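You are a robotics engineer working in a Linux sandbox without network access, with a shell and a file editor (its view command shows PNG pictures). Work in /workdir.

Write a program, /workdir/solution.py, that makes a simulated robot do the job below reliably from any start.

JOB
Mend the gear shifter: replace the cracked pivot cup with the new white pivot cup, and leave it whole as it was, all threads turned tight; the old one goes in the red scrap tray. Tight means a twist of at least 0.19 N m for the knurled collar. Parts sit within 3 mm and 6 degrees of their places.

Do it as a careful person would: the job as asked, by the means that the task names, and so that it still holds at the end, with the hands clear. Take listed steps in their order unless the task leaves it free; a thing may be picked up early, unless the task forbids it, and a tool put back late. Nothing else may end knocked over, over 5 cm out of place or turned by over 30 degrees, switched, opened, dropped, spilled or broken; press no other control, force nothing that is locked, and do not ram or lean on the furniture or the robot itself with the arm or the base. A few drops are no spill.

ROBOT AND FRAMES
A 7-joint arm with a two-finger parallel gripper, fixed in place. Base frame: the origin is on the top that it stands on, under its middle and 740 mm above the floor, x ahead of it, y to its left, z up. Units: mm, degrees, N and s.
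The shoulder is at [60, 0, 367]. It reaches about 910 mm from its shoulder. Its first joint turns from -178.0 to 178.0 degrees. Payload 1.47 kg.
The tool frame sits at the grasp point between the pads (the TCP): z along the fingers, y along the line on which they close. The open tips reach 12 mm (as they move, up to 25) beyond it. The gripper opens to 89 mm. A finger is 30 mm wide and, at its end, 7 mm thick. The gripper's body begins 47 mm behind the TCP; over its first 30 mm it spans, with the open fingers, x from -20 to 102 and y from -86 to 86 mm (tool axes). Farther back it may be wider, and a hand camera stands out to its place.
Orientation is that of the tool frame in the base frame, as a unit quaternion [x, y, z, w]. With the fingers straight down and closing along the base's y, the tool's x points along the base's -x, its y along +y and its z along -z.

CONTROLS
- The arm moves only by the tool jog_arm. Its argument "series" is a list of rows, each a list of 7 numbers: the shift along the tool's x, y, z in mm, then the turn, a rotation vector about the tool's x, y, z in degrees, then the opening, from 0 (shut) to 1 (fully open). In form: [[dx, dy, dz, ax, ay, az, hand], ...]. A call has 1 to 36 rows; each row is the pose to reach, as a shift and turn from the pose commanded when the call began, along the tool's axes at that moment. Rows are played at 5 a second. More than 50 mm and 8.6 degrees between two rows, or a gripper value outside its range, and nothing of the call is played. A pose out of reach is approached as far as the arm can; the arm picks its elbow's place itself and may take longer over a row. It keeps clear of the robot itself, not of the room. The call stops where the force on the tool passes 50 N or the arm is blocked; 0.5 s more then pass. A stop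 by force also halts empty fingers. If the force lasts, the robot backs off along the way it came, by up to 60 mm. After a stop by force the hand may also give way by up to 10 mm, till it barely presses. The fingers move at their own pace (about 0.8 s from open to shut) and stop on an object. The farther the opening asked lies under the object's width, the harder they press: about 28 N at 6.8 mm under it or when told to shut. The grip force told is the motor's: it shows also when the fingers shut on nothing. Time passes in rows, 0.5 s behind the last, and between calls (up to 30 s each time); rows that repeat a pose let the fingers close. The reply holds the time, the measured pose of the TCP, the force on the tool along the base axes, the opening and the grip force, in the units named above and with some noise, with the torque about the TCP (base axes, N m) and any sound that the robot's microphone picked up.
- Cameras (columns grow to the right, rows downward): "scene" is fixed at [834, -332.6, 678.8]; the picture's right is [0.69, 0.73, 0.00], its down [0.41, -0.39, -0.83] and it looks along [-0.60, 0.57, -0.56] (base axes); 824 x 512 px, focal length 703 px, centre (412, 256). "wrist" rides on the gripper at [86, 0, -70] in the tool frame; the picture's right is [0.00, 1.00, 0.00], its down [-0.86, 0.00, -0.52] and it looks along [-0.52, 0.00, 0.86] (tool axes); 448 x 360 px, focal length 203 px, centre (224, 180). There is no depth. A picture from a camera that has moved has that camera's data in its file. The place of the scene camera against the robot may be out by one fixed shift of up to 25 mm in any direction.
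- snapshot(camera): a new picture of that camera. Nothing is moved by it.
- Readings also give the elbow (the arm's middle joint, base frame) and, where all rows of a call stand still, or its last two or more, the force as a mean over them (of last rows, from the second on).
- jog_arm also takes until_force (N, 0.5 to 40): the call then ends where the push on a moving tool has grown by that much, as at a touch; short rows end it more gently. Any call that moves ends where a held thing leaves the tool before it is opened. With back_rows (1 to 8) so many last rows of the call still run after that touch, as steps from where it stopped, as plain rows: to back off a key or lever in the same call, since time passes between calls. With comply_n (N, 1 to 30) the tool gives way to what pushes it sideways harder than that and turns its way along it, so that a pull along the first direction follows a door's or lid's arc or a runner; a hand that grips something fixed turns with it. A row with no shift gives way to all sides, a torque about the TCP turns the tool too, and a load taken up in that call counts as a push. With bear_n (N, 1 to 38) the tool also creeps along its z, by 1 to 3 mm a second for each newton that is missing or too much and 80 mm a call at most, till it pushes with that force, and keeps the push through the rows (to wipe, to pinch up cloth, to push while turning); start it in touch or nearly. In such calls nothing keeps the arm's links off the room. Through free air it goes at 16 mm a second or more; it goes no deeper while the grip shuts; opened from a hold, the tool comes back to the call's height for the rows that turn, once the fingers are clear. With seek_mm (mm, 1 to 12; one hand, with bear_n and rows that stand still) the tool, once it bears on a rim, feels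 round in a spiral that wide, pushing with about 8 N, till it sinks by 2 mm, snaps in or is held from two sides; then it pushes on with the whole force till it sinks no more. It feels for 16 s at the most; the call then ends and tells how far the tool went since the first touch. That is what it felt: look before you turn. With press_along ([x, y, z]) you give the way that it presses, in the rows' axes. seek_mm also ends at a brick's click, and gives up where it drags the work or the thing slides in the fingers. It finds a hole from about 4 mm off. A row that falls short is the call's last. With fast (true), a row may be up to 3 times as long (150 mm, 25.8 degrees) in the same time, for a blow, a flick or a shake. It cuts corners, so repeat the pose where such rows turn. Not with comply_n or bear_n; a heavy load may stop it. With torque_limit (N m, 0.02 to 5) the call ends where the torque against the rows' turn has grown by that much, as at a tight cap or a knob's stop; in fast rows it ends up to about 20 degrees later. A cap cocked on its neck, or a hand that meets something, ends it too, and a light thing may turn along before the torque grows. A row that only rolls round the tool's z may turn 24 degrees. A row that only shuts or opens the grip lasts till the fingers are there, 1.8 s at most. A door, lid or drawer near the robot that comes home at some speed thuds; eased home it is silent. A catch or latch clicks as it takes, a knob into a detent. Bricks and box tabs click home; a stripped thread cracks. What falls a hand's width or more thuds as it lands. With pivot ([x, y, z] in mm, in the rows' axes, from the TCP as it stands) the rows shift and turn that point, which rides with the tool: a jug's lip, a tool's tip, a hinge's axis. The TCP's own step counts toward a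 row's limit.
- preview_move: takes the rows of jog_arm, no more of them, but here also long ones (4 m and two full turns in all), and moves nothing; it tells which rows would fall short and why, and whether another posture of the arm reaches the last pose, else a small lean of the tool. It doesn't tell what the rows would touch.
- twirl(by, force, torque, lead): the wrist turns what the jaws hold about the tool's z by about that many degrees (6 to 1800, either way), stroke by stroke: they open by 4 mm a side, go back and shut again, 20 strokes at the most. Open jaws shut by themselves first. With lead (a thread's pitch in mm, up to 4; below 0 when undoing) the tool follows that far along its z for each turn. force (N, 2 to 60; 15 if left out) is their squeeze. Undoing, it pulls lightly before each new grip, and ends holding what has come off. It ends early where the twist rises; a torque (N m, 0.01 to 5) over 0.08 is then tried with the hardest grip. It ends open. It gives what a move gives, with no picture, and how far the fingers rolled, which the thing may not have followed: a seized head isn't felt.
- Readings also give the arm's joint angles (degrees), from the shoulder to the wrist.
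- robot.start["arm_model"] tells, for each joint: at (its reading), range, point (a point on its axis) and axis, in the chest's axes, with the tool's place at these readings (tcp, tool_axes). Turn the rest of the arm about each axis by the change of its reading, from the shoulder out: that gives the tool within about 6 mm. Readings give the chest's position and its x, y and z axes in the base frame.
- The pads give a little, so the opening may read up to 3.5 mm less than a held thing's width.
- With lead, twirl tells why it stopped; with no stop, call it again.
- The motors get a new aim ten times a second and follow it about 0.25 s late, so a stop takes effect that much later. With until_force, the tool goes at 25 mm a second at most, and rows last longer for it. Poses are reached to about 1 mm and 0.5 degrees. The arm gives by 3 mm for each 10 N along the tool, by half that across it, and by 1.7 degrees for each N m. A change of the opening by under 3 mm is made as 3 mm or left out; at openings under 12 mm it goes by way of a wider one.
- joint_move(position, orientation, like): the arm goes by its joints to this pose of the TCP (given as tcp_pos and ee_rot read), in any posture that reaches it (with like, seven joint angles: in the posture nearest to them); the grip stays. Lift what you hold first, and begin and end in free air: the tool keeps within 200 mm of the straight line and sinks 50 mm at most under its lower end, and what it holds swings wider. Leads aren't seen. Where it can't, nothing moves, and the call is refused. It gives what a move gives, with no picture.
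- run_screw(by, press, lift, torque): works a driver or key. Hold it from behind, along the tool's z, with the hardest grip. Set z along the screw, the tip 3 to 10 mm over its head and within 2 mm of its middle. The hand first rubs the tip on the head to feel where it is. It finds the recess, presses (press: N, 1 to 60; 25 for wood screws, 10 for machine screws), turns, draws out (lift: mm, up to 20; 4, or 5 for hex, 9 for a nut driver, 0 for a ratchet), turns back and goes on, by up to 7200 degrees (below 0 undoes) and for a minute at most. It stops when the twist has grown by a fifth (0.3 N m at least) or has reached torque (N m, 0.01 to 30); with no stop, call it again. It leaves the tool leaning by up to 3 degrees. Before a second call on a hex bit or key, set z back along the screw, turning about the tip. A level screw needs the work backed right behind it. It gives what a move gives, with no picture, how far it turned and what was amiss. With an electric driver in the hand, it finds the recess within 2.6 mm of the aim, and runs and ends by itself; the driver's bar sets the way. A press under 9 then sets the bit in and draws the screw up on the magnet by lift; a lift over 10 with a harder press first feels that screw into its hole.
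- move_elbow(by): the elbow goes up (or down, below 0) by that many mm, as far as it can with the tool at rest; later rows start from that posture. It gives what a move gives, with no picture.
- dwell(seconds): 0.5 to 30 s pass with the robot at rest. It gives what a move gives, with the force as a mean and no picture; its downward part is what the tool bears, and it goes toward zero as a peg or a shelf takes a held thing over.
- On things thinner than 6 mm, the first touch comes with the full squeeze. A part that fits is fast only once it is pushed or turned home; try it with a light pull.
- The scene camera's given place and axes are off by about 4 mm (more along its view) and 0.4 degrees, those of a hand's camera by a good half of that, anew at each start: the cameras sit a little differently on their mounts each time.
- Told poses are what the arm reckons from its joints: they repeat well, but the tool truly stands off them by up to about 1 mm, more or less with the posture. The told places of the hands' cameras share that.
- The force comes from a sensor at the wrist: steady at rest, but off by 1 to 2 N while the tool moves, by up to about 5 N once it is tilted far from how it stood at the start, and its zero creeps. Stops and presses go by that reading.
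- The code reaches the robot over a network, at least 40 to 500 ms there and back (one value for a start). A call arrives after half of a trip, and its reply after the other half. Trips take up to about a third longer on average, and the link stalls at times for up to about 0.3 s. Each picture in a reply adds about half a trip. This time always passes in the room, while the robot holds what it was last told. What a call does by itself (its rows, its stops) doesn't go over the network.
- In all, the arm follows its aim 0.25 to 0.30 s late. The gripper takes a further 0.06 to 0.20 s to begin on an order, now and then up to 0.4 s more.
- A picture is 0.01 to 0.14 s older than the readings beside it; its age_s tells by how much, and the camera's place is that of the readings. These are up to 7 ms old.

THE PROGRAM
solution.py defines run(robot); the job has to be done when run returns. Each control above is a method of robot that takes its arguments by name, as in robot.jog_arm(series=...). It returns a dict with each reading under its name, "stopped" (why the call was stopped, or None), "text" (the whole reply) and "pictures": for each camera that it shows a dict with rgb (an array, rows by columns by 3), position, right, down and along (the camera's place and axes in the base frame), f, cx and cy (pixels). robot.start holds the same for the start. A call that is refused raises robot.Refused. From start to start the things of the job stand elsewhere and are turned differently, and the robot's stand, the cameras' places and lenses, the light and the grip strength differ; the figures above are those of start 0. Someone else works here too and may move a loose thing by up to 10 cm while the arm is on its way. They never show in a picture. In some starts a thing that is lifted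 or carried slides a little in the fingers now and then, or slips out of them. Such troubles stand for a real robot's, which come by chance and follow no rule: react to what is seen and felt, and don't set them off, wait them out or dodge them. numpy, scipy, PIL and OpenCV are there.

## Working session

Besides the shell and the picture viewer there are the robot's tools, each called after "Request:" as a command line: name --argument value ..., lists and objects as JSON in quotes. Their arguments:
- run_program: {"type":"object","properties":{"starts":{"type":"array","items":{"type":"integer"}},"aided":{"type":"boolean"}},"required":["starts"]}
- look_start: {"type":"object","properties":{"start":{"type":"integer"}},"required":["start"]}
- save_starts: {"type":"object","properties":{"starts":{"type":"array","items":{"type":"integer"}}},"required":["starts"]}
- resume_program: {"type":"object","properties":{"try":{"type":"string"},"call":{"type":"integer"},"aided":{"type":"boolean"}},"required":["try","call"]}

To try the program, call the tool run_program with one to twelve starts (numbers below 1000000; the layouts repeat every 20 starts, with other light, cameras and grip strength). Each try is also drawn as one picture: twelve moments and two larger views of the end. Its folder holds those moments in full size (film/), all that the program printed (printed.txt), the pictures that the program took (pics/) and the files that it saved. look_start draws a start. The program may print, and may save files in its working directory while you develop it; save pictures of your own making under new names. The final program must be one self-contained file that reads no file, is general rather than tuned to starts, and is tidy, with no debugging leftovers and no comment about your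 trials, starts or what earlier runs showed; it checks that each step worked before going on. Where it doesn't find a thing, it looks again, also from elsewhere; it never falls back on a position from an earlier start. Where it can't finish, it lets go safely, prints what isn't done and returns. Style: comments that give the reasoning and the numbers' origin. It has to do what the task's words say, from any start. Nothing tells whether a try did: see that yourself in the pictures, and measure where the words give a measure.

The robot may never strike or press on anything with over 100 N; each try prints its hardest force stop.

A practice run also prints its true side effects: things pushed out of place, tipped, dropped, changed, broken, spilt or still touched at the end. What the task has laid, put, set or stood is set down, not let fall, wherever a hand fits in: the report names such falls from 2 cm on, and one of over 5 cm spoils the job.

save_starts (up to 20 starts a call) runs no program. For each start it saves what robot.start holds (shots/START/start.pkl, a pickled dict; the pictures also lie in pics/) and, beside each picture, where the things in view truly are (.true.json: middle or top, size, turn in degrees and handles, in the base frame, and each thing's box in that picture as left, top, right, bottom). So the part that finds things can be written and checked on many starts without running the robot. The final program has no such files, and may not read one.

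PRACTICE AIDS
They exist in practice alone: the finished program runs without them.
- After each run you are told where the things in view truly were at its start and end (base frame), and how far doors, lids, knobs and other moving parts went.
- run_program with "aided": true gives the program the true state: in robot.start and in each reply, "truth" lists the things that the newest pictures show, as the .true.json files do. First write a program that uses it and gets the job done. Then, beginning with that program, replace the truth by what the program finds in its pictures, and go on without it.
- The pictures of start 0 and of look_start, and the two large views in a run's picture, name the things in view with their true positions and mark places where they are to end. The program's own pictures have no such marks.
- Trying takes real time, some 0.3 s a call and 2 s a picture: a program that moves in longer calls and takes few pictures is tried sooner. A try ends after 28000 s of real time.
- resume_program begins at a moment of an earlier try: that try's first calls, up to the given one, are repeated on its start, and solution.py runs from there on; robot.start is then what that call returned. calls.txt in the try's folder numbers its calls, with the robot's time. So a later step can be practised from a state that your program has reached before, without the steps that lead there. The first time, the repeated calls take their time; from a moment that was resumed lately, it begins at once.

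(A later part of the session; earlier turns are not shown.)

```bash
cd /workdir/dev && ls -la && wc -l p*.py log.py && cat build.sh && cat p1_geom.py p2_arm.py
```

```text
total 12500
drwxr-xr-x 3 agent agent    4096 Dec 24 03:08 .
drwxr-xr-x 8 agent agent    4096 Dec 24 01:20 ..
-rw-r--r-- 1 agent agent 1644898 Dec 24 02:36 a.png
-rw-r--r-- 1 agent agent    9951 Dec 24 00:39 aided.py
-rwxr-xr-x 1 agent agent     171 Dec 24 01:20 build.sh
-rw-r--r-- 1 agent agent    1120 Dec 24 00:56 c1.py
-rw-r--r-- 1 agent agent     681 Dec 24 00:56 c2.py
-rw-r--r-- 1 agent agent     339 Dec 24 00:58 c3.py
-rw-r--r-- 1 agent agent    2343 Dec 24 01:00 c4.py
-rw-r--r-- 1 agent agent    1192 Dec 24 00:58 cal.pkl
-rw-r--r-- 1 agent agent    1908 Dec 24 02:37 core.py
-rw-r--r-- 1 agent agent    4124 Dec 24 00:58 core0.py
-rw-r--r-- 1 agent agent      86 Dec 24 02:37 drop.py
-rw-r--r-- 1 agent agent    1267 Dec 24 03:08 drops.py
-rw-r--r-- 1 agent agent    1533 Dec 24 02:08 e1.py
-rw-r--r-- 1 agent agent    7637 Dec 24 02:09 e2.py
-rw-r--r-- 1 agent agent    8221 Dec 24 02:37 e3.py
-rw-r--r-- 1 agent agent    1448 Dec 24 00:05 e4.py
-rw-r--r-- 1 agent agent    1127 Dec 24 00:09 e5.py
-rw-r--r-- 1 agent agent     835 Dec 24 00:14 e6.py
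-rw-r--r-- 1 agent agent     823 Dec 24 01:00 e7.py
-rw-r--r-- 1 agent agent     236 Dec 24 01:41 ed.py
-rw-r--r-- 1 agent agent     753 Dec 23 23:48 lay.py
-rw-r--r-- 1 agent agent    1143 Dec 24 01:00 layouts.py
-rw-r--r-- 1 agent agent    2466 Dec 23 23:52 lib0.py
-rw-r--r-- 1 agent agent    5065 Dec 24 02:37 log.py
-rw-r--r-- 1 agent agent    3245 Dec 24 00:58 m1.py
-rw-r--r-- 1 agent agent    3019 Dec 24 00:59 m2.py
-rw-r--r-- 1 agent agent 3215046 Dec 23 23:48 m_scene0.png
-rw-r--r-- 1 agent agent 3326515 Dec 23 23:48 m_scene1.png
-rw-r--r-- 1 agent agent 2175007 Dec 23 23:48 m_wrist0.png
-rw-r--r-- 1 agent agent 2144325 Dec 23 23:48 m_wrist1.png
-rw-r--r-- 1 agent agent     895 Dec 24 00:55 mine.py
-rw-r--r-- 1 agent agent    1116 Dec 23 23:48 mont.py
-rw-r--r-- 1 agent agent     884 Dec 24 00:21 o1.py
-rw-r--r-- 1 agent agent     798 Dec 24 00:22 o2.py
-rw-r--r-- 1 agent agent     444 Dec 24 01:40 o3.py
drwxr-xr-x 2 agent agent    4096 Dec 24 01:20 old
-rw-r--r-- 1 agent agent    4280 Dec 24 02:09 p1_geom.py
-rw-r--r-- 1 agent agent   10409 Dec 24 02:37 p2_arm.py
-rw-r--r-- 1 agent agent   20302 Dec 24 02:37 p3_vision.py
-rw-r--r-- 1 agent agent   20122 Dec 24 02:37 p4_place.py
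-rw-r--r-- 1 agent agent   15493 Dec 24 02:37 p5_job.py
-rw-r--r-- 1 agent agent     821 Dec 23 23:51 sheet.py
-rw-r--r-- 1 agent agent    1304 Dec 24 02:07 sum.py
-rw-r--r-- 1 agent agent    2066 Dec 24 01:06 t1.py
-rw-r--r-- 1 agent agent    1990 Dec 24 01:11 t2.py
-rw-r--r-- 1 agent agent     889 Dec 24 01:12 t3.py
-rw-r--r-- 1 agent agent    1447 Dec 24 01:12 t4.py
-rw-r--r-- 1 agent agent     569 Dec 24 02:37 t5.py
-rw-r--r-- 1 agent agent     867 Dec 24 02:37 t6.py
-rw-r--r-- 1 agent agent    2363 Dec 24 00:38 u.py
-rw-r--r-- 1 agent agent     564 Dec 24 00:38 v.py
  147 p1_geom.py
  220 p2_arm.py
  391 p3_vision.py
  360 p4_place.py
  333 p5_job.py
   88 log.py
 1539 total
#!/bin/bash
cd /workdir/dev; cat p1_geom.py p2_arm.py p3_vision.py p4_place.py p5_job.py "$@" > ../solution.py; python3 -m py_compile ../solution.py; wc -l ../solution.py
"""Mend the gear shifter: swap the cracked pivot cup for the new white one.

Units are mm, degrees and N; places are in the robot's base frame unless a name says otherwise.
"""
import copy

import cv2
import numpy as np
from scipy import ndimage
from scipy.optimize import minimize
from scipy.spatial.transform import Rotation

UP = np.array([0.0, 0.0, 1.0])
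FINGERS_DOWN = np.diag([-1.0, 1.0, -1.0])


class Failed(Exception):
    """An attempt at a step went wrong; the message says how."""


# ------------------------------------------------------------------------------------- geometry

def turn(vector):
    """Rotation matrix of a rotation vector in degrees."""
    return cv2.Rodrigues(np.radians(np.asarray(vector, float)))[0]


def turn_vector(matrix):
    return Rotation.from_matrix(matrix).as_rotvec(degrees=True)


def about_z(angle):
    return turn([0, 0, angle])


def turn_between(a, b):
    """The shortest rotation that takes the unit vector a to the unit vector b."""
    cross = np.cross(a, b)
    sine = np.linalg.norm(cross)
    if sine < 1e-9:
        return np.eye(3) if a @ b > 0 else turn([180, 0, 0])
    return turn(cross / sine * np.degrees(np.arctan2(sine, a @ b)))


def unit(v):
    return v / np.maximum(np.linalg.norm(v, axis=-1, keepdims=True), 1e-9)


def bearing(v):
    return float(np.degrees(np.arctan2(v[1], v[0])))


def heading(angle):
    return about_z(angle)[:, 0]


def wrap(angle):
    return (angle + 180) % 360 - 180


def at_height(point, z):
    return np.array([point[0], point[1], z], float)


def flat_distance(a, b):
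    return float(np.hypot(a[0] - b[0], a[1] - b[1]))


def hand_axes(yaw, lean=0.0):
    """Fingers down, turned about the vertical, then leaning about the line on which they close."""
    return about_z(yaw) @ FINGERS_DOWN @ turn([0, lean, 0])


def yaw_and_lean(axes):
    """Inverse of hand_axes; the lean is a rotation vector in the upright tool's axes."""
    upright = turn_between(axes[:, 2], -UP) @ axes
    return bearing(-upright[:, 0]), turn_vector(upright.T @ axes)


def ramp(value, zero, one):
    return np.clip((value - zero) / (one - zero), 0, 1)


class Pose:
    """A place and three axes (the matrix's columns)."""

    def __init__(self, origin, axes=np.eye(3)):
        self.origin, self.axes = np.array(origin, float), axes
        self.axis = axes[:, 2]

    def apply(self, points):
        return np.asarray(points) @ self.axes.T + self.origin

    def local(self, points):
        return (points - self.origin) @ self.axes

    def __matmul__(self, other):
        return Pose(self.apply(other.origin), self.axes @ other.axes)

    def inverse(self):
        return Pose(-self.origin @ self.axes, self.axes.T)

    def shifted(self, shift):
        return Pose(self.origin + shift, self.axes)

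    def raised(self, height):
        return self.shifted(height * UP)

    def turned(self, rotation, pivot):
        return Pose(pivot + rotation @ (self.origin - pivot), rotation @ self.axes)


# Obstacles are functions from points to their distance (below zero inside).

def box(centre, half, axes=np.eye(3)):
    centre, half = np.array(centre, float), np.array(half, float)

    def distance(points):
        d = np.abs((points - centre) @ axes) - half
        return np.linalg.norm(np.maximum(d, 0), axis=-1) + np.minimum(d.max(axis=-1), 0)
    return distance


def cylinder(foot, axis, radius, length):
    centre = np.array(foot, float) + axis * length / 2

    def distance(points):
        along = (points - centre) @ axis
        across = np.linalg.norm(points - centre - along[..., None] * axis, axis=-1)
        d = np.stack([across - radius, np.abs(along) - length / 2], -1)
        return np.linalg.norm(np.maximum(d, 0), axis=-1) + np.minimum(d.max(axis=-1), 0)
    return distance


def distance_to(obstacles, points):
    return np.min([obstacle(points) for obstacle in obstacles], axis=0)


def table_top(points):
    return points[..., 2]


def box_skin(low, high, spacing=20):
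    """Points spread over the faces of a box."""
    ticks = [np.linspace(a, b, int(np.ceil((b - a) / spacing)) + 1) for a, b in zip(low, high)]
    grid = np.stack(np.meshgrid(*ticks), -1).reshape(-1, 3)
    return grid[(np.isclose(grid, low) | np.isclose(grid, high)).any(axis=1)]


# ------------------------------------------------------------------------------------ the robot

FULL_OPENING = 89.0
SHOULDER = np.array([60.0, 0.0, 367.0])
WRIST, WRIST_REACH = [0, 0, -275], 725      # in tool axes, and from the shoulder: by the arm's model
ROLLS = range(-150, 151, 15)    # the last joint ends at 175; the rest is for the elbow's own drift


def finger_reach(opening):
    """How far the tips stand beyond the TCP; felt by touching the table at these openings."""
    return float(np.interp(opening, [12, 30, 45, 57, 75, 89], [25.9, 25.7, 24.4, 22.8, 18.5, 13.1]))


def hand_boxes(opening):
    """Fingers, knuckles, body, side box, camera and its bracket as (low, high) in tool axes."""
    half, tip = opening / 2, finger_reach(opening)
    side = [((-15, half, tip - 18), (15, half + 8, tip)),
            ((-16, half, tip - 50), (16, half + 18, tip - 18)),
            ((-20, half, -90), (20, 62 + 0.27 * opening, -42))]
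    mirrored = [((lo[0], -hi[1], lo[2]), (hi[0], -lo[1], hi[2])) for lo, hi in side]
    return side + mirrored + [((-20, -40, -77), (20, 40, -47)), ((-40, -62, -170), (40, 62, -77)),
                              ((-64, -22, -135), (-40, 22, -77)), ((68, -22, -100), (110, 22, -58)),
                              ((40, -10, -130), (80, 10, -85))]


def hand_skin(opening):
    return np.vstack([box_skin(low, high) for low, high in hand_boxes(opening)])


def hand_pose(place, roll, lean=0.0):
    """The roll is the hand's yaw against the arm's plane, counted like the last joint."""
    return Pose(place, hand_axes(bearing(place - SHOULDER) + 180 - roll, lean))


def roll_of(pose):
    return wrap(bearing(pose.origin - SHOULDER) + 180 - yaw_and_lean(pose.axes)[0])


def overhead(pose, height):
    """That pose at another height, drawn in toward the shoulder where the arm would be too short."""
    pose = Pose(at_height(pose.origin, height), pose.axes)
    wrist = pose.apply(WRIST) - SHOULDER
    excess = np.hypot(*wrist[:2]) - np.sqrt(max((WRIST_REACH - 20) ** 2 - wrist[2] ** 2, 0))
    return pose.shifted(-max(excess, 0) * heading(bearing(wrist)))


def fractions(rows):
    count = max(int(np.ceil(rows)), 1)
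    return np.arange(1, count + 1) / count


def between(start, end, step=30.0):
    """Poses on a straight way, at most `step` mm and 8 degrees (one row) apart."""
    shift, rotation = end.origin - start.origin, turn_vector(start.axes.T @ end.axes)
    return [Pose(start.origin + k * shift, start.axes @ turn(k * rotation))
            for k in fractions(max(np.linalg.norm(shift) / step, np.linalg.norm(rotation) / 8))]


def through(stations):
    return [pose for start, end in zip(stations, stations[1:]) for pose in between(start, end)]


class Kinematics:
    """The arm's joints, from the model that the robot reports."""

    def __init__(self, start):
        model, chest = start["arm_model"], np.array(start["chest position"])
        self.zero = np.array(model["at"])
        self.low, self.high = (np.array(model["range"]) + [4, -4]).T
        self.points = np.array(model["point"] + [model["tcp"]]) + chest
        self.axes = unit(np.array(model["axis"]))
        self.tool = Rotation.from_matrix(np.array(model["tool_axes"]).T).as_matrix()

    def forward(self, joints):
        """Points on the joints' axes (last: the TCP), those axes, and the tool's axes."""
        points, axes, tool = self.points.copy(), self.axes.copy(), self.tool
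        for i, change in enumerate(joints - self.zero):
            r = turn(axes[i] * change)
            points[i + 1:] = (points[i + 1:] - points[i]) @ r.T + points[i]
            axes[i + 1:] = axes[i + 1:] @ r.T
            tool = r @ tool
        return points, axes, tool

    def solve(self, pose):
        """Joints for a pose, elbow up and wrist unswung if that reaches; None if nothing does."""
        if np.linalg.norm(pose.apply(WRIST) - SHOULDER) > WRIST_REACH:
            return None
        azimuth, roll = bearing(pose.origin - SHOULDER), roll_of(pose)
        for swing in (0, 80, -80):
            seed = np.clip([azimuth, 10, 0, 130, swing, 40, roll - swing], self.low, self.high)
            joints = self._descend(seed, pose.origin, pose.axes)
            if joints is not None and abs(joints[4]) < 120:     # a jog can't flip the wrist over
                return joints
        return None

    def _descend(self, joints, position, tool):
        lever = 200                                     # mm that weigh as much as one radian
        for _ in range(40):
            points, axes, now = self.forward(joints)
            error = np.r_[position - points[-1], lever * cv2.Rodrigues(tool @ now.T)[0].ravel()]
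            if np.linalg.norm(error) < 0.5:
                return joints
            jacobian = np.hstack([np.cross(axes, points[-1] - points[:-1]), lever * axes]).T
            ease = np.array([1, 1, 0.1, 1, 1, 1, 1.0])  # a stiff third joint keeps the elbow up
            for _ in range(2):
                weighted = jacobian * ease
                step = np.degrees(weighted.T @ np.linalg.solve(weighted @ jacobian.T + 30 * np.eye(6), error))
                ease[((joints >= self.high) & (step > 0)) | ((joints <= self.low) & (step < 0))] = 0
            joints = np.clip(joints + step * min(1, 20 / max(np.abs(step).max(), 1e-9)), self.low, self.high)
        return None

    def forearm(self, joints):
        """Centres and radii of balls that cover the forearm and the wrist; the elbow stays high."""
        points, axes, _ = self.forward(joints)
        centres = np.vstack([points[4] - np.outer([180, 120, 60, 0], axes[4]),
                             points[6] - np.outer([97, 48, 0], axes[6])])
        return centres, np.array([60, 60, 65, 62, 50, 48, 46])


class Arm:
    """The controls. `pose` is measured; `aim` is the commanded pose, from which a jog's rows start."""

    def __init__(self, robot):
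        self.robot = robot
        self.held_width = None
        self._read(robot.start)
        self.aim, self.opening = self.pose, self.width

    def _read(self, reply):
        self.pose = Pose(reply["tcp_pos"], Rotation.from_quat(reply["ee_rot"]).as_matrix())
        self.height = self.pose.origin[2]
        self.last_joint = reply["joint angles"][6]
        self.twist = reply["wrist_torque"][2]
        self.width, self.squeeze = reply["grip_width"], reply["grip_force"]
        return reply["stopped"] or ""

    def _check_hold(self):
        """Emptied fingers either fall shut or reach their opening and stop pressing."""
        if self.held_width is not None and (self.width < 0.5 * self.held_width or self.squeeze < 1):
            self.held_width = None
            raise Failed("the part slipped out of the fingers")

    def _play(self, poses, make_up=True, **options):
        rows, rotation, start = [], np.zeros(3), self.aim
        for pose in poses:
            short = turn_vector(start.axes.T @ pose.axes)
            rotation = min(short, short - 360 * unit(short), key=lambda r: np.linalg.norm(r - rotation))
            rows.append(np.r_[start.local(pose.origin), rotation, self.opening / FULL_OPENING].tolist())
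        stopped = self._read(self.robot.jog_arm(series=rows, **options))
        felt = "asked" in stopped or "bear_n" in options

        # The reason for a stop also says where the commanded pose now is.
        self.aim = poses[-1]
        if "row's line" in stopped:
            way = unit(self.aim.origin - start.origin)
            self.aim = self.aim.shifted(way * ((self.pose.origin - self.aim.origin) @ way))
        miss = np.linalg.norm(self.aim.origin - self.pose.origin)
        astray = miss > 6 or np.linalg.norm(turn_vector(self.aim.axes.T @ self.pose.axes)) > 4
        if astray or "bear_n" in options or "measured one" in stopped:
            self.aim = self.pose

        if "left the tool" in stopped and self.held_width is None:
            stopped = ""                                # a soft part gave way as the fingers shut
        if (stopped or astray) and not felt:
            if make_up and not stopped and miss < 15:
                return self._play(between(self.aim, poses[-1], 5), False, **options)
            self.rest()
            raise Failed(f"the arm fell short ({stopped or 'out of reach'})")
        self._check_hold()
        return felt

    def follow(self, poses, **options):
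        """Go through poses a row apart. True if a touch or twist that was asked for ended it."""
        return any(self._play(poses[first:first + 36], **options) for first in range(0, len(poses), 36))

    def line(self, pose, step=30.0, **options):
        return self.follow(between(self.aim, pose, step), **options)

    def to_height(self, z, **options):
        return self.line(self.aim.raised(z - self.aim.origin[2]), **options)

    def roll(self):
        return self.last_joint + wrap(roll_of(self.aim) - self.last_joint)

    def roll_to(self, roll, lead=0.0, **options):
        """Turn about the fingers (clockwise for a growing roll), advancing `lead` mm a turn."""
        angle = roll - self.roll()
        return self.follow([self.aim @ Pose([0, 0, lead * k * angle / 360], about_z(k * angle))
                            for k in fractions(abs(angle) / 20)], **options)

    def set_posture(self, joints):
        """Undo the elbow's drift; this also makes the commanded pose exactly known."""
        try:
            reply = self.robot.joint_move(position=self.aim.origin.tolist(), like=joints.tolist(),
                                          orientation=Rotation.from_matrix(self.aim.axes).as_quat().tolist())
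        except self.robot.Refused:
            return
        if self._read(reply):
            self.aim = self.pose
            self.rest()
            raise Failed(f"the arm fell short ({reply['stopped']})")
        self._check_hold()

    def set_opening(self, opening):
        self.held_width = None
        self.opening = opening
        self._play([self.aim] * 2)

    def grip(self, width):
        """Shut the fingers; true if they stopped on something of about that width."""
        self.set_opening(0.0)
        if abs(self.width - width) < 7 and self.squeeze > 1:    # pads and rubber give a few mm
            self.held_width = self.width
        return self.held_width is not None

    def rest(self, seconds=1.0):
        self._read(self.robot.dwell(seconds=seconds))
        self._check_hold()
```

```bash
cd /workdir/dev && cat p3_vision.py
```

```text
# ----------------------------------------------------------------------------------- the things
# A shape is a list of convex pieces (colour, points). Each thing has its origin under the middle
# of its foot and z along its axis. The sizes were measured by fitting these shapes to pictures.

def lathe(colour, *profile):
    """A round piece from (height, radius) pairs; a single pair gives a face or a hole."""
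    angles = np.linspace(0, 2 * np.pi, 32, endpoint=False)
    return colour, np.vstack([np.c_[r * np.cos(angles), r * np.sin(angles), np.full(32, z)] for z, r in profile])


def block(colour, half_x, half_y, bottom, top):
    return colour, box_skin((-half_x, -half_y, bottom), (half_x, half_y, top), 50)


class Thing:
    """Something to be seen and kept clear of. Its pose is None while it is unknown."""

    def __init__(self, name, colour, shape, symmetry=None, solids=None):
        self.name, self.colour, self.shape = name, colour, shape
        self.symmetry = symmetry                # turn after which it looks the same; None if round
        self.points = np.vstack([points for _, points in shape])
        self.height = self.points[:, 2].max()
        self.radius = np.abs(self.points[:, :2]).max(axis=0).mean()
        if solids is None and symmetry:
            solids = [box([0, 0, self.height / 2], self.points.max(axis=0) * [1, 1, 0.5])]
        self.solids = solids or [cylinder([0, 0, 0], UP, self.radius, self.height)]
        self.pose = None

    def centre(self, pose=None):
        return (pose or self.pose).apply([0, 0, self.height / 2])

    def top(self):
        return self.pose.apply(self.points)[:, 2].max()

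    def attitudes(self):
        """Some of the ways in which it may be turned, close enough together for a fit to start."""
        return [about_z(yaw) for yaw in range(0, self.symmetry, 30)]

    def resting(self, place, axes):
        """Its pose when it rests on that place, turned like that."""
        lowest = (self.points @ axes[2]).min()
        return Pose(place - at_height(axes[:, 2] * self.height / 2, lowest), axes)

    def __call__(self, points):
        return distance_to(self.solids, self.pose.local(points))


class Part(Thing):
    """A round piece of the shifter. Built in, its foot is at the height `seat` and its lowest
    `sunk` mm are hidden. The pads take it `pinch` above its foot, where it is `width` wide.
    Fallen over, it rests at one of its `tilts`."""

    def __init__(self, name, colour, shape, seat, pinch, width, sunk=0, tilts=(90,), solids=None):
        super().__init__(name, colour, shape, solids=solids)
        self.seat, self.pinch, self.width, self.sunk, self.tilts = seat, pinch, width, sunk, tilts
        self.opening = width + 21

    def attitudes(self):
        lying = [about_z(yaw) @ turn([tilt, 0, 0]) for tilt in self.tilts for yaw in range(0, 360, 45)]
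        return [np.eye(3), turn([180, 0, 0])] + lying

    def built_in(self):
        """What shows of it in the shifter."""
        shape = [(colour, np.maximum(points, [-np.inf, -np.inf, self.sunk]))
                 for colour, points in self.shape if points[:, 2].max() > self.sunk]
        return Thing(self.name, self.colour, shape)


def boot_shape(z=0):
    return [lathe("dark", (z, 28.1), (z + 15, 28.1), (z + 34.8, 15.9), (z + 42, 10.5))]


def cup_shape(colour):
    return [lathe(colour, (0, 14.7), (2, 15.1), (29, 15.1)),
            lathe(colour, (29, 15.1)), lathe(None, (29, 13.1)), lathe(colour, (0, 14.7)), lathe(None, (0, 10.2))]


COLLAR_SHAPE = [lathe("brass", (0, 24.8), (36, 24.8)),
                lathe("brass", (36, 24.4)), lathe(None, (36, 8.7)), lathe("brass", (0, 24.4)), lathe(None, (0, 19))]

# The lever: stem, ball, the blue seat ring that rides on the ball, shaft and threaded end.
LEVER_SHAPE = [lathe(None, (0, 5), (36, 5)), lathe(None, (36, 5), (41, 11), (47, 12.5), (53, 11), (57, 6)),
               lathe("blue", (57, 14.7), (69, 14.7)), lathe("blue", (69, 14.7)),
               lathe("dark", (69, 5.9), (113, 5.9)), lathe(None, (113, 5), (128.5, 5))]
LEVER_SOLIDS = [cylinder([0, 0, 0], UP, 6, 128.5), cylinder([0, 0, 36], UP, 15, 33)]

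HOUSING_SHAPE = [block("red", 95, 65, 0, 9.5), block("not red", 70.4, 48.5, 55.7, 55.7)]
HOUSING_SOLIDS = [box([0, 0, 8], [95, 65, 8]), box([0, 0, 32], [71, 49, 32]), cylinder([0, 0, 0], UP, 19, 85)]
HOLDER_SHAPE = [block("pale", 35, 35, 0, 40), block("pale", 35, 35, 40, 40), lathe(None, (40, 6.2))]
TRAY_SHAPE = [("red", np.vstack([block("red", 68, 52, 0, 0)[1], block("red", 74, 55, 30, 30)[1]]))]
TRAY_SOLIDS = [box(np.multiply(centre, [side, side, 1]), half) for side in (1, -1)
               for centre, half in (([71, 0, 15], [3, 55, 15]), ([0, 53, 15], [74, 2, 15]))]

# The leaflet is a sheet that leans back on a foot plate, propped by two ribs.
SHEET = Pose([0, -21, 133], turn([60.6, 0, 0]))
LEAFLET_SHAPE = [block("pale", 210, 96, 0, 4), ("pale", SHEET.apply(block("pale", 210, 152, 0, 0)[1]))]
LEAFLET_SOLIDS = [box([0, 0, 2], [210, 96, 2]), box(SHEET.origin, [211, 153, 3], SHEET.axes),
                  box([0, 25, 95], [130, 107, 27], turn([107, 0, 0]))]

# The robot's own deck, foot, column and mast.
DECK = box([2, 38, 85], [130, 182, 17])
FOOT = lathe(None, (0, 105), (70, 105))
STAND_SOLIDS = [DECK, cylinder([0, 0, 0], UP, 105, 70), cylinder([60, 0, 100], UP, 65, 330),
                cylinder([-75, 165, 100], UP, 45, 800)]
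STAND_SHAPE = [(None, box_skin((-130, -146, 68), (134, 230, 102), 50)), FOOT,
               (None, box_skin((0, -60, 100), (120, 60, 430), 50)),
               (None, box_skin((-105, 135, 100), (-45, 195, 700), 50))]


# ---------------------------------------------------------------------------------------- sight

def sample(image, pixels):
    """The image between its pixels; pixel i covers the coordinates i to i + 1."""
    grid = np.atleast_2d((pixels - 0.5).astype(np.float32).view(np.complex64)[..., 0])
    values = cv2.remap(image, grid.real.copy(), grid.imag.copy(), cv2.INTER_LINEAR)
    return values.reshape(pixels.shape[:-1] + image.shape[2:])


def outward_normals(polygon):
    return unit((np.roll(polygon, -1, axis=0) - polygon)[:, ::-1] * [1, -1])


class View:
    """A picture of the hand camera. `free` is 1 where nothing known blocks the sight."""

    def __init__(self, picture, hand, mount, opening):
        self.hand, self.camera = hand, hand @ mount
        self.f, self.middle = picture["f"], np.array([picture["cx"], picture["cy"]])
        self.rgb = cv2.GaussianBlur(np.asarray(picture["rgb"], np.float32), (0, 0), 0.6)
        self.free = np.ones(self.rgb.shape[:2], np.float32)
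        self.free[int(0.9 * len(self.free)):] = 0                       # the gripper's body
        self.hide([hand.apply(box_skin(low, high)) for low, high in hand_boxes(opening)[:7]])
        self.colours = {}

    def classify(self, table_rgb):
        """Rate each pixel for each colour. Ratios to the table's grey cancel cast and exposure;
        each ramp spans the gap between the values measured on that material and on the others."""
        red, green, blue = np.moveaxis(np.log((self.rgb / table_rgb + 0.06) / 1.06), -1, 0)
        light, rosy, yellow = (red + green + blue) / 3, red - green, green - blue
        warm = cv2.GaussianBlur(red - blue, (0, 0), 0.8)
        maps = {"red": ramp(rosy - yellow, 0.15, 0.45) * ramp(rosy, 0.2, 0.4),
                "brass": ramp(yellow, 0.2, 0.42) * ramp(rosy - 0.45 * yellow, 0.08, 0.0),
                "brown": ramp(yellow, 0.2, 0.35) * ramp(rosy - 0.45 * yellow, -0.04, 0.05),
                "blue": ramp(yellow, -0.2, -0.45),
                "dark": ramp(light, -0.8, -1.3) * ramp(np.abs(warm), 0.6, 0.35),
                "pale": (np.maximum(ramp(warm, 0.03, 0.08), ramp(light, 0.25, 0.45))
                         * ramp(warm, 0.42, 0.3) * ramp(light, -1.4, -0.9)),
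                "table": (ramp(np.abs(warm), 0.08, 0.04) * ramp(light, -1.1, -0.8) * ramp(light, 0.4, 0.25)
                          * ramp(ndimage.gaussian_gradient_magnitude(light, 1.2), 0.04, 0.02))}
        maps["not red"] = 1 - maps["red"]
        self.colours = {name: values.astype(np.float32) for name, values in maps.items()}

    def project(self, points):
        local = self.camera.local(points)
        return self.middle + self.f * local[..., :2] / np.maximum(local[..., 2:], 1)

    def hull(self, points):
        """Those of the points that span their outline, and their pixels."""
        ahead = np.flatnonzero(self.camera.local(points)[:, 2] > 10)
        if len(ahead) < 3:
            return ahead[:0], np.zeros((0, 2))
        pixels = self.project(points[ahead])
        corners = cv2.convexHull(pixels.astype(np.float32), returnPoints=False)[:, 0]
        return ahead[corners], pixels[corners]

    def hide(self, clouds):
        clear = np.ones_like(self.free)
        for points in clouds:
            corners, pixels = self.hull(points)
            if len(corners):
                cv2.fillConvexPoly(clear, pixels.astype(np.int32), 0)
        self.free = self.free * cv2.erode(clear, np.ones((5, 5)))

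    def past(self, things, bounds=None):
        """This view without what those things cover, nor what lies beyond the table's bounds."""
        view = copy.copy(self)
        view.hide([thing.pose.apply(points) for thing in things for _, points in thing.shape])
        if bounds:
            pixels = np.dstack(np.indices(self.free.shape)[::-1]) + 0.5 - self.middle
            rays = np.dstack([pixels, np.full(self.free.shape, self.f)]) @ self.camera.axes.T
            ground = self.camera.origin + rays * self.camera.origin[2] / np.maximum(-rays[..., 2:], 1e-3)
            view.free = view.free * (bounds(ground) > 0)
        return view

    def pieces(self, thing, pose):
        """(colour, corners, their pixels) of each piece, the farthest along the axis first."""
        level = pose.local(self.camera.origin)[2]
        found = []
        for colour, points in sorted(thing.shape, key=lambda piece: -abs(level - piece[1][:, 2].mean())):
            corners, pixels = self.hull(pose.apply(points))
            if len(corners) > 2:
                found.append((colour, points[corners], pixels))
        return found

    def overlap(self, thing, pose):
        """Shares of the thing's picture that show its colour and that can be seen, and the same
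        for a band round it. It is drawn into a small window, so its size costs no time."""
        pieces = self.pieces(thing, pose)
        if not pieces:
            return np.zeros(4)
        pixels = np.clip(np.vstack([p for _, _, p in pieces]), -100, 2 * self.middle + 100)
        scale = 48 / max(np.ptp(pixels, axis=0).max(), 1)
        shift = 32 - scale * (pixels.min(axis=0) + pixels.max(axis=0)) / 2
        warp = np.c_[scale * np.eye(2), shift + scale / 2 - 0.5]

        def window(image):
            return cv2.warpAffine(image, warp, (64, 64))

        def drawn(colours):
            mask = np.zeros((128, 128), np.uint8)
            for colour, _, polygon in pieces:
                corners = (32 * (polygon * scale + shift) - 8).astype(np.int32)
                cv2.fillConvexPoly(mask, corners, 255 * (colour in colours), shift=4)
            return cv2.resize(mask, (64, 64), interpolation=cv2.INTER_AREA) / np.float32(255)

        def shares(mask, colour):
            seen = mask * free
            return np.array([(seen * window(self.colours[colour])).sum(), seen.sum()]) / (mask.sum() + 1)

        free = window(self.free)
        colours = {colour for colour, _, _ in pieces}
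        whole = drawn(colours)
        inside = [shares(drawn({colour}), colour) for colour in colours - {None}] or [np.zeros(2)]
        return np.r_[np.mean(inside, axis=0), shares(cv2.dilate(whole, np.ones((13, 13))) - whole, thing.colour)]

    def outline(self, thing, pose):
        """Points of the thing (in its own axes) on its visible edges, and the edges' normals."""
        pieces = self.pieces(thing, pose)
        found = [np.zeros((0, 5))]
        for i, (_, corners, polygon) in enumerate(pieces):
            run = np.r_[0, np.cumsum(np.linalg.norm(np.roll(polygon, -1, axis=0) - polygon, axis=1))]
            stops = np.linspace(0, run[-1], int(np.clip(run[-1] / 2, 8, 160)), endpoint=False)
            part, side = np.modf(np.interp(stops, run, np.arange(len(run))))
            side = side.astype(int) % len(corners)
            points = corners[side] + part[:, None] * (np.roll(corners, -1, axis=0) - corners)[side]
            pixels = self.project(pose.apply(points))
            seen = sample(self.free, pixels) > 0.99
            for _, _, cover in pieces[i + 1:]:
                normals = outward_normals(cover)
                seen &= (pixels @ normals.T - (cover * normals).sum(axis=1)).max(axis=1) > 0.3
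            found.append(np.c_[points, outward_normals(polygon)[side]][seen])
        return np.hsplit(np.vstack(found), [3])

    def edges(self, thing, pose, reach):
        """For each outline point, the clearest step in colour within about `reach` pixels."""
        points, normals = self.outline(thing, pose)
        if not len(points):
            return points, normals, np.zeros((0, 2)), np.zeros(0)
        offsets = np.arange(-2.5 * reach - 1, 2.5 * reach + 1.1, 0.25)
        lines = self.project(pose.apply(points))[:, None] + offsets[:, None] * normals[:, None]
        along = (normals[:, ::-1] * [1, -1])[:, None]
        profile = np.mean([sample(self.rgb, lines + k * along) for k in (-1, 0, 1)], axis=0)
        slope = 4 * np.sqrt((ndimage.gaussian_filter1d(profile, 2, axis=1, order=1) ** 2).mean(axis=-1))
        peak = slope == ndimage.maximum_filter1d(slope, 3, axis=1)
        best = np.argmax(peak * slope / (slope + 10) * np.exp(-0.5 * (offsets / reach) ** 2), axis=1)
        rows = np.arange(len(points))
        strength = slope[rows, best] ** 2
        return points, normals, lines[rows, best], strength / (strength + 4 ** 2)   # grain gives 1 to 2


# How far a fit may change a pose: spreads of the shifts along, and turns about, x, y and z.
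SLIDING = np.array([30, 30, 0, 0, 0, 0.0])
RISING = np.array([0, 0, 30, 0, 0, 0.0])
TURNING = np.array([0, 0, 0, 0, 0, 20.0])
TIPPING = np.array([0, 0, 0, 20, 20, 0.0])


def nudged(thing, pose, step):
    return pose.turned(turn(step[3:]), thing.centre(pose)).shifted(step[:3])


def match(thing, pose, views):
    """Near 1 if the thing's colours fill its outline and end there; near 0 if not, or unseen."""
    shares = np.array([view.overlap(thing, pose) for view in views])
    inside, seen, around, seen_around = shares.sum(axis=0)
    return inside / (seen + 0.1) * ramp(shares[:, 1].max(), 0.05, 0.3) - (around + 0.05) / (seen_around + 0.1)


def fit_colours(thing, pose, views, freedom):
    """The pose nearby that matches best."""
    steps = np.diag([0.4 * thing.radius] * 3 + [15] * 3)[freedom > 0]
    simplex = np.vstack([np.zeros(len(steps)), np.eye(len(steps))])
    best = minimize(lambda x: -match(thing, nudged(thing, pose, x @ steps), views), simplex[0], method="Nelder-Mead",
                    options={"initial_simplex": simplex, "xatol": 0.04, "fatol": 0.01, "maxfev": 35 * len(steps)})
    return nudged(thing, pose, best.x @ steps)


def edge_misses(pose, views, edges):
    """By how many pixels each outline point misses its edge."""
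    return np.concatenate([((view.project(pose.apply(points)) - pixels) * normals).sum(axis=1)
                           for view, (points, normals, pixels, _) in zip(views, edges)])


def fit_outline(thing, views, posed, count, reaches=(3, 2, 1, 1)):
    """Choose `count` numbers, each expected within about 1 of 0, so that the outline at
    posed(numbers) lies on edges. Returns the pose and the share of its outline that does."""
    numbers = np.zeros(count)
    for reach in reaches:
        pose = posed(numbers)
        edges = [view.edges(thing, pose, reach) for view in views]
        weights = np.concatenate([edge[3] for edge in edges])
        for _ in range(4):
            misses = edge_misses(posed(numbers), views, edges)
            slopes = np.array([edge_misses(posed(numbers + 1e-3 * e), views, edges) - misses for e in np.eye(count)])
            weighted = 1e3 * slopes * weights / (1 + (misses / (0.4 * reach)) ** 2)   # stray edges count little
            numbers -= np.linalg.solve(1e3 * weighted @ slopes.T + np.eye(count), weighted @ misses + numbers)
    pose = posed(numbers)
    return pose, (weights * (np.abs(edge_misses(pose, views, edges)) < 1)).sum() / (len(weights) + 5)


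def fit_edges(thing, pose, views, freedom, **options):
    steps = np.diag(freedom)[freedom > 0]
    return fit_outline(thing, views, lambda x: nudged(thing, pose, x @ steps), len(steps), **options)


class Grid:
    """A square of level points, for maps seen from above."""

    def __init__(self, middle, half, spacing):
        ticks = np.arange(-half, half + 1, spacing)
        self.spacing = spacing
        self.points = np.stack(np.meshgrid(ticks + middle[0], ticks + middle[1], [0.0]), -1)[:, :, 0]

    def gather(self, views, colour, height=0.0):
        """In how many views each point shows that colour, and in how many it can be seen."""
        shown = seen = 0
        for view in views:
            pixels = view.project(self.points + height * UP)
            free = sample(view.free, pixels)
            shown, seen = shown + free * sample(view.colours[colour], pixels), seen + free
        return shown, seen

    def blobs(self, views, colour, height, radius):
        """High where a patch of that colour and size stands out from what is round it."""
        maps = self.gather(views, colour, height)

        def share(width):
            shown, seen = (cv2.GaussianBlur(m, (0, 0), width / self.spacing) for m in maps)
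            return shown / (seen + 0.3)
        return np.maximum(share(0.6 * radius) - share(1.8 * radius), 0)

    def peaks(self, values, count):
        rows, columns = np.nonzero((values == ndimage.maximum_filter(values, 7)) & (values > 0.02))
        best = np.argsort(-values[rows, columns])[:count]
        return self.points[rows[best], columns[best]]


def rated(thing, pose, views, freedom):
    """The pose after a fit to the edges, and how well colours and edges then agree (0 to 1)."""
    pose, share = fit_edges(thing, pose, views, freedom)
    return pose, 0.4 * match(thing, pose, views) + 0.6 * share


def best_fit(thing, guesses, views, freedom, keep=4):
    """Refine the most promising guesses; returns the best pose and its rating. Colours draw a
    guess in from farther off, but a good guess is safer with the edges alone."""
    results = []
    for guess in sorted(guesses, key=lambda pose: -match(thing, pose, views))[:keep]:
        spins = not thing.symmetry and abs(guess.axis[2]) > 0.999
        free = freedom * (TURNING == 0) if spins else freedom
        results += [rated(thing, pose, views, free) for pose in (guess, fit_colours(thing, guess, views, free))]
    return max(results, key=lambda result: result[1], default=(None, 0))


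def find_table(views, grid):
    """Which points of the grid make up the largest even grey area."""
    shown, seen = grid.gather(views, "table")
    labels, _ = ndimage.label(ndimage.binary_opening(shown > 0.5 * seen + 0.2, iterations=2))
    return labels == 1 + np.argmax(np.bincount(labels.ravel(), minlength=2)[1:])


def fence(points, axes):
    """An obstacle: all that is outside the level rectangle with these axes round the points."""
    low, high = (points @ axes).min(axis=0), (points @ axes).max(axis=0)
    return lambda p: np.minimum(p @ axes - low, high - p @ axes)[..., :2].min(axis=-1)


def calibrate(shifter, views, mount):
    """Fit the camera's mount and the shifter's pose together. Seen from several sides, an error
    of the mount goes round with the hand while the shifter stays, which tells the two apart."""
    start, fitted = shifter.pose, [mount]

    def posed(x):
        fitted[0] = mount @ Pose(3 * x[:3], turn(0.3 * x[3:6]))
        for view in views:
            view.camera = view.hand @ fitted[0]
        return nudged(shifter, start, np.r_[10 * x[6:8], 0, 0, 0, 5 * x[8]])
    shifter.pose, share = fit_outline(shifter, views, posed, 9, reaches=(8, 5, 3, 2, 1, 1))
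    return fitted[0], share
```

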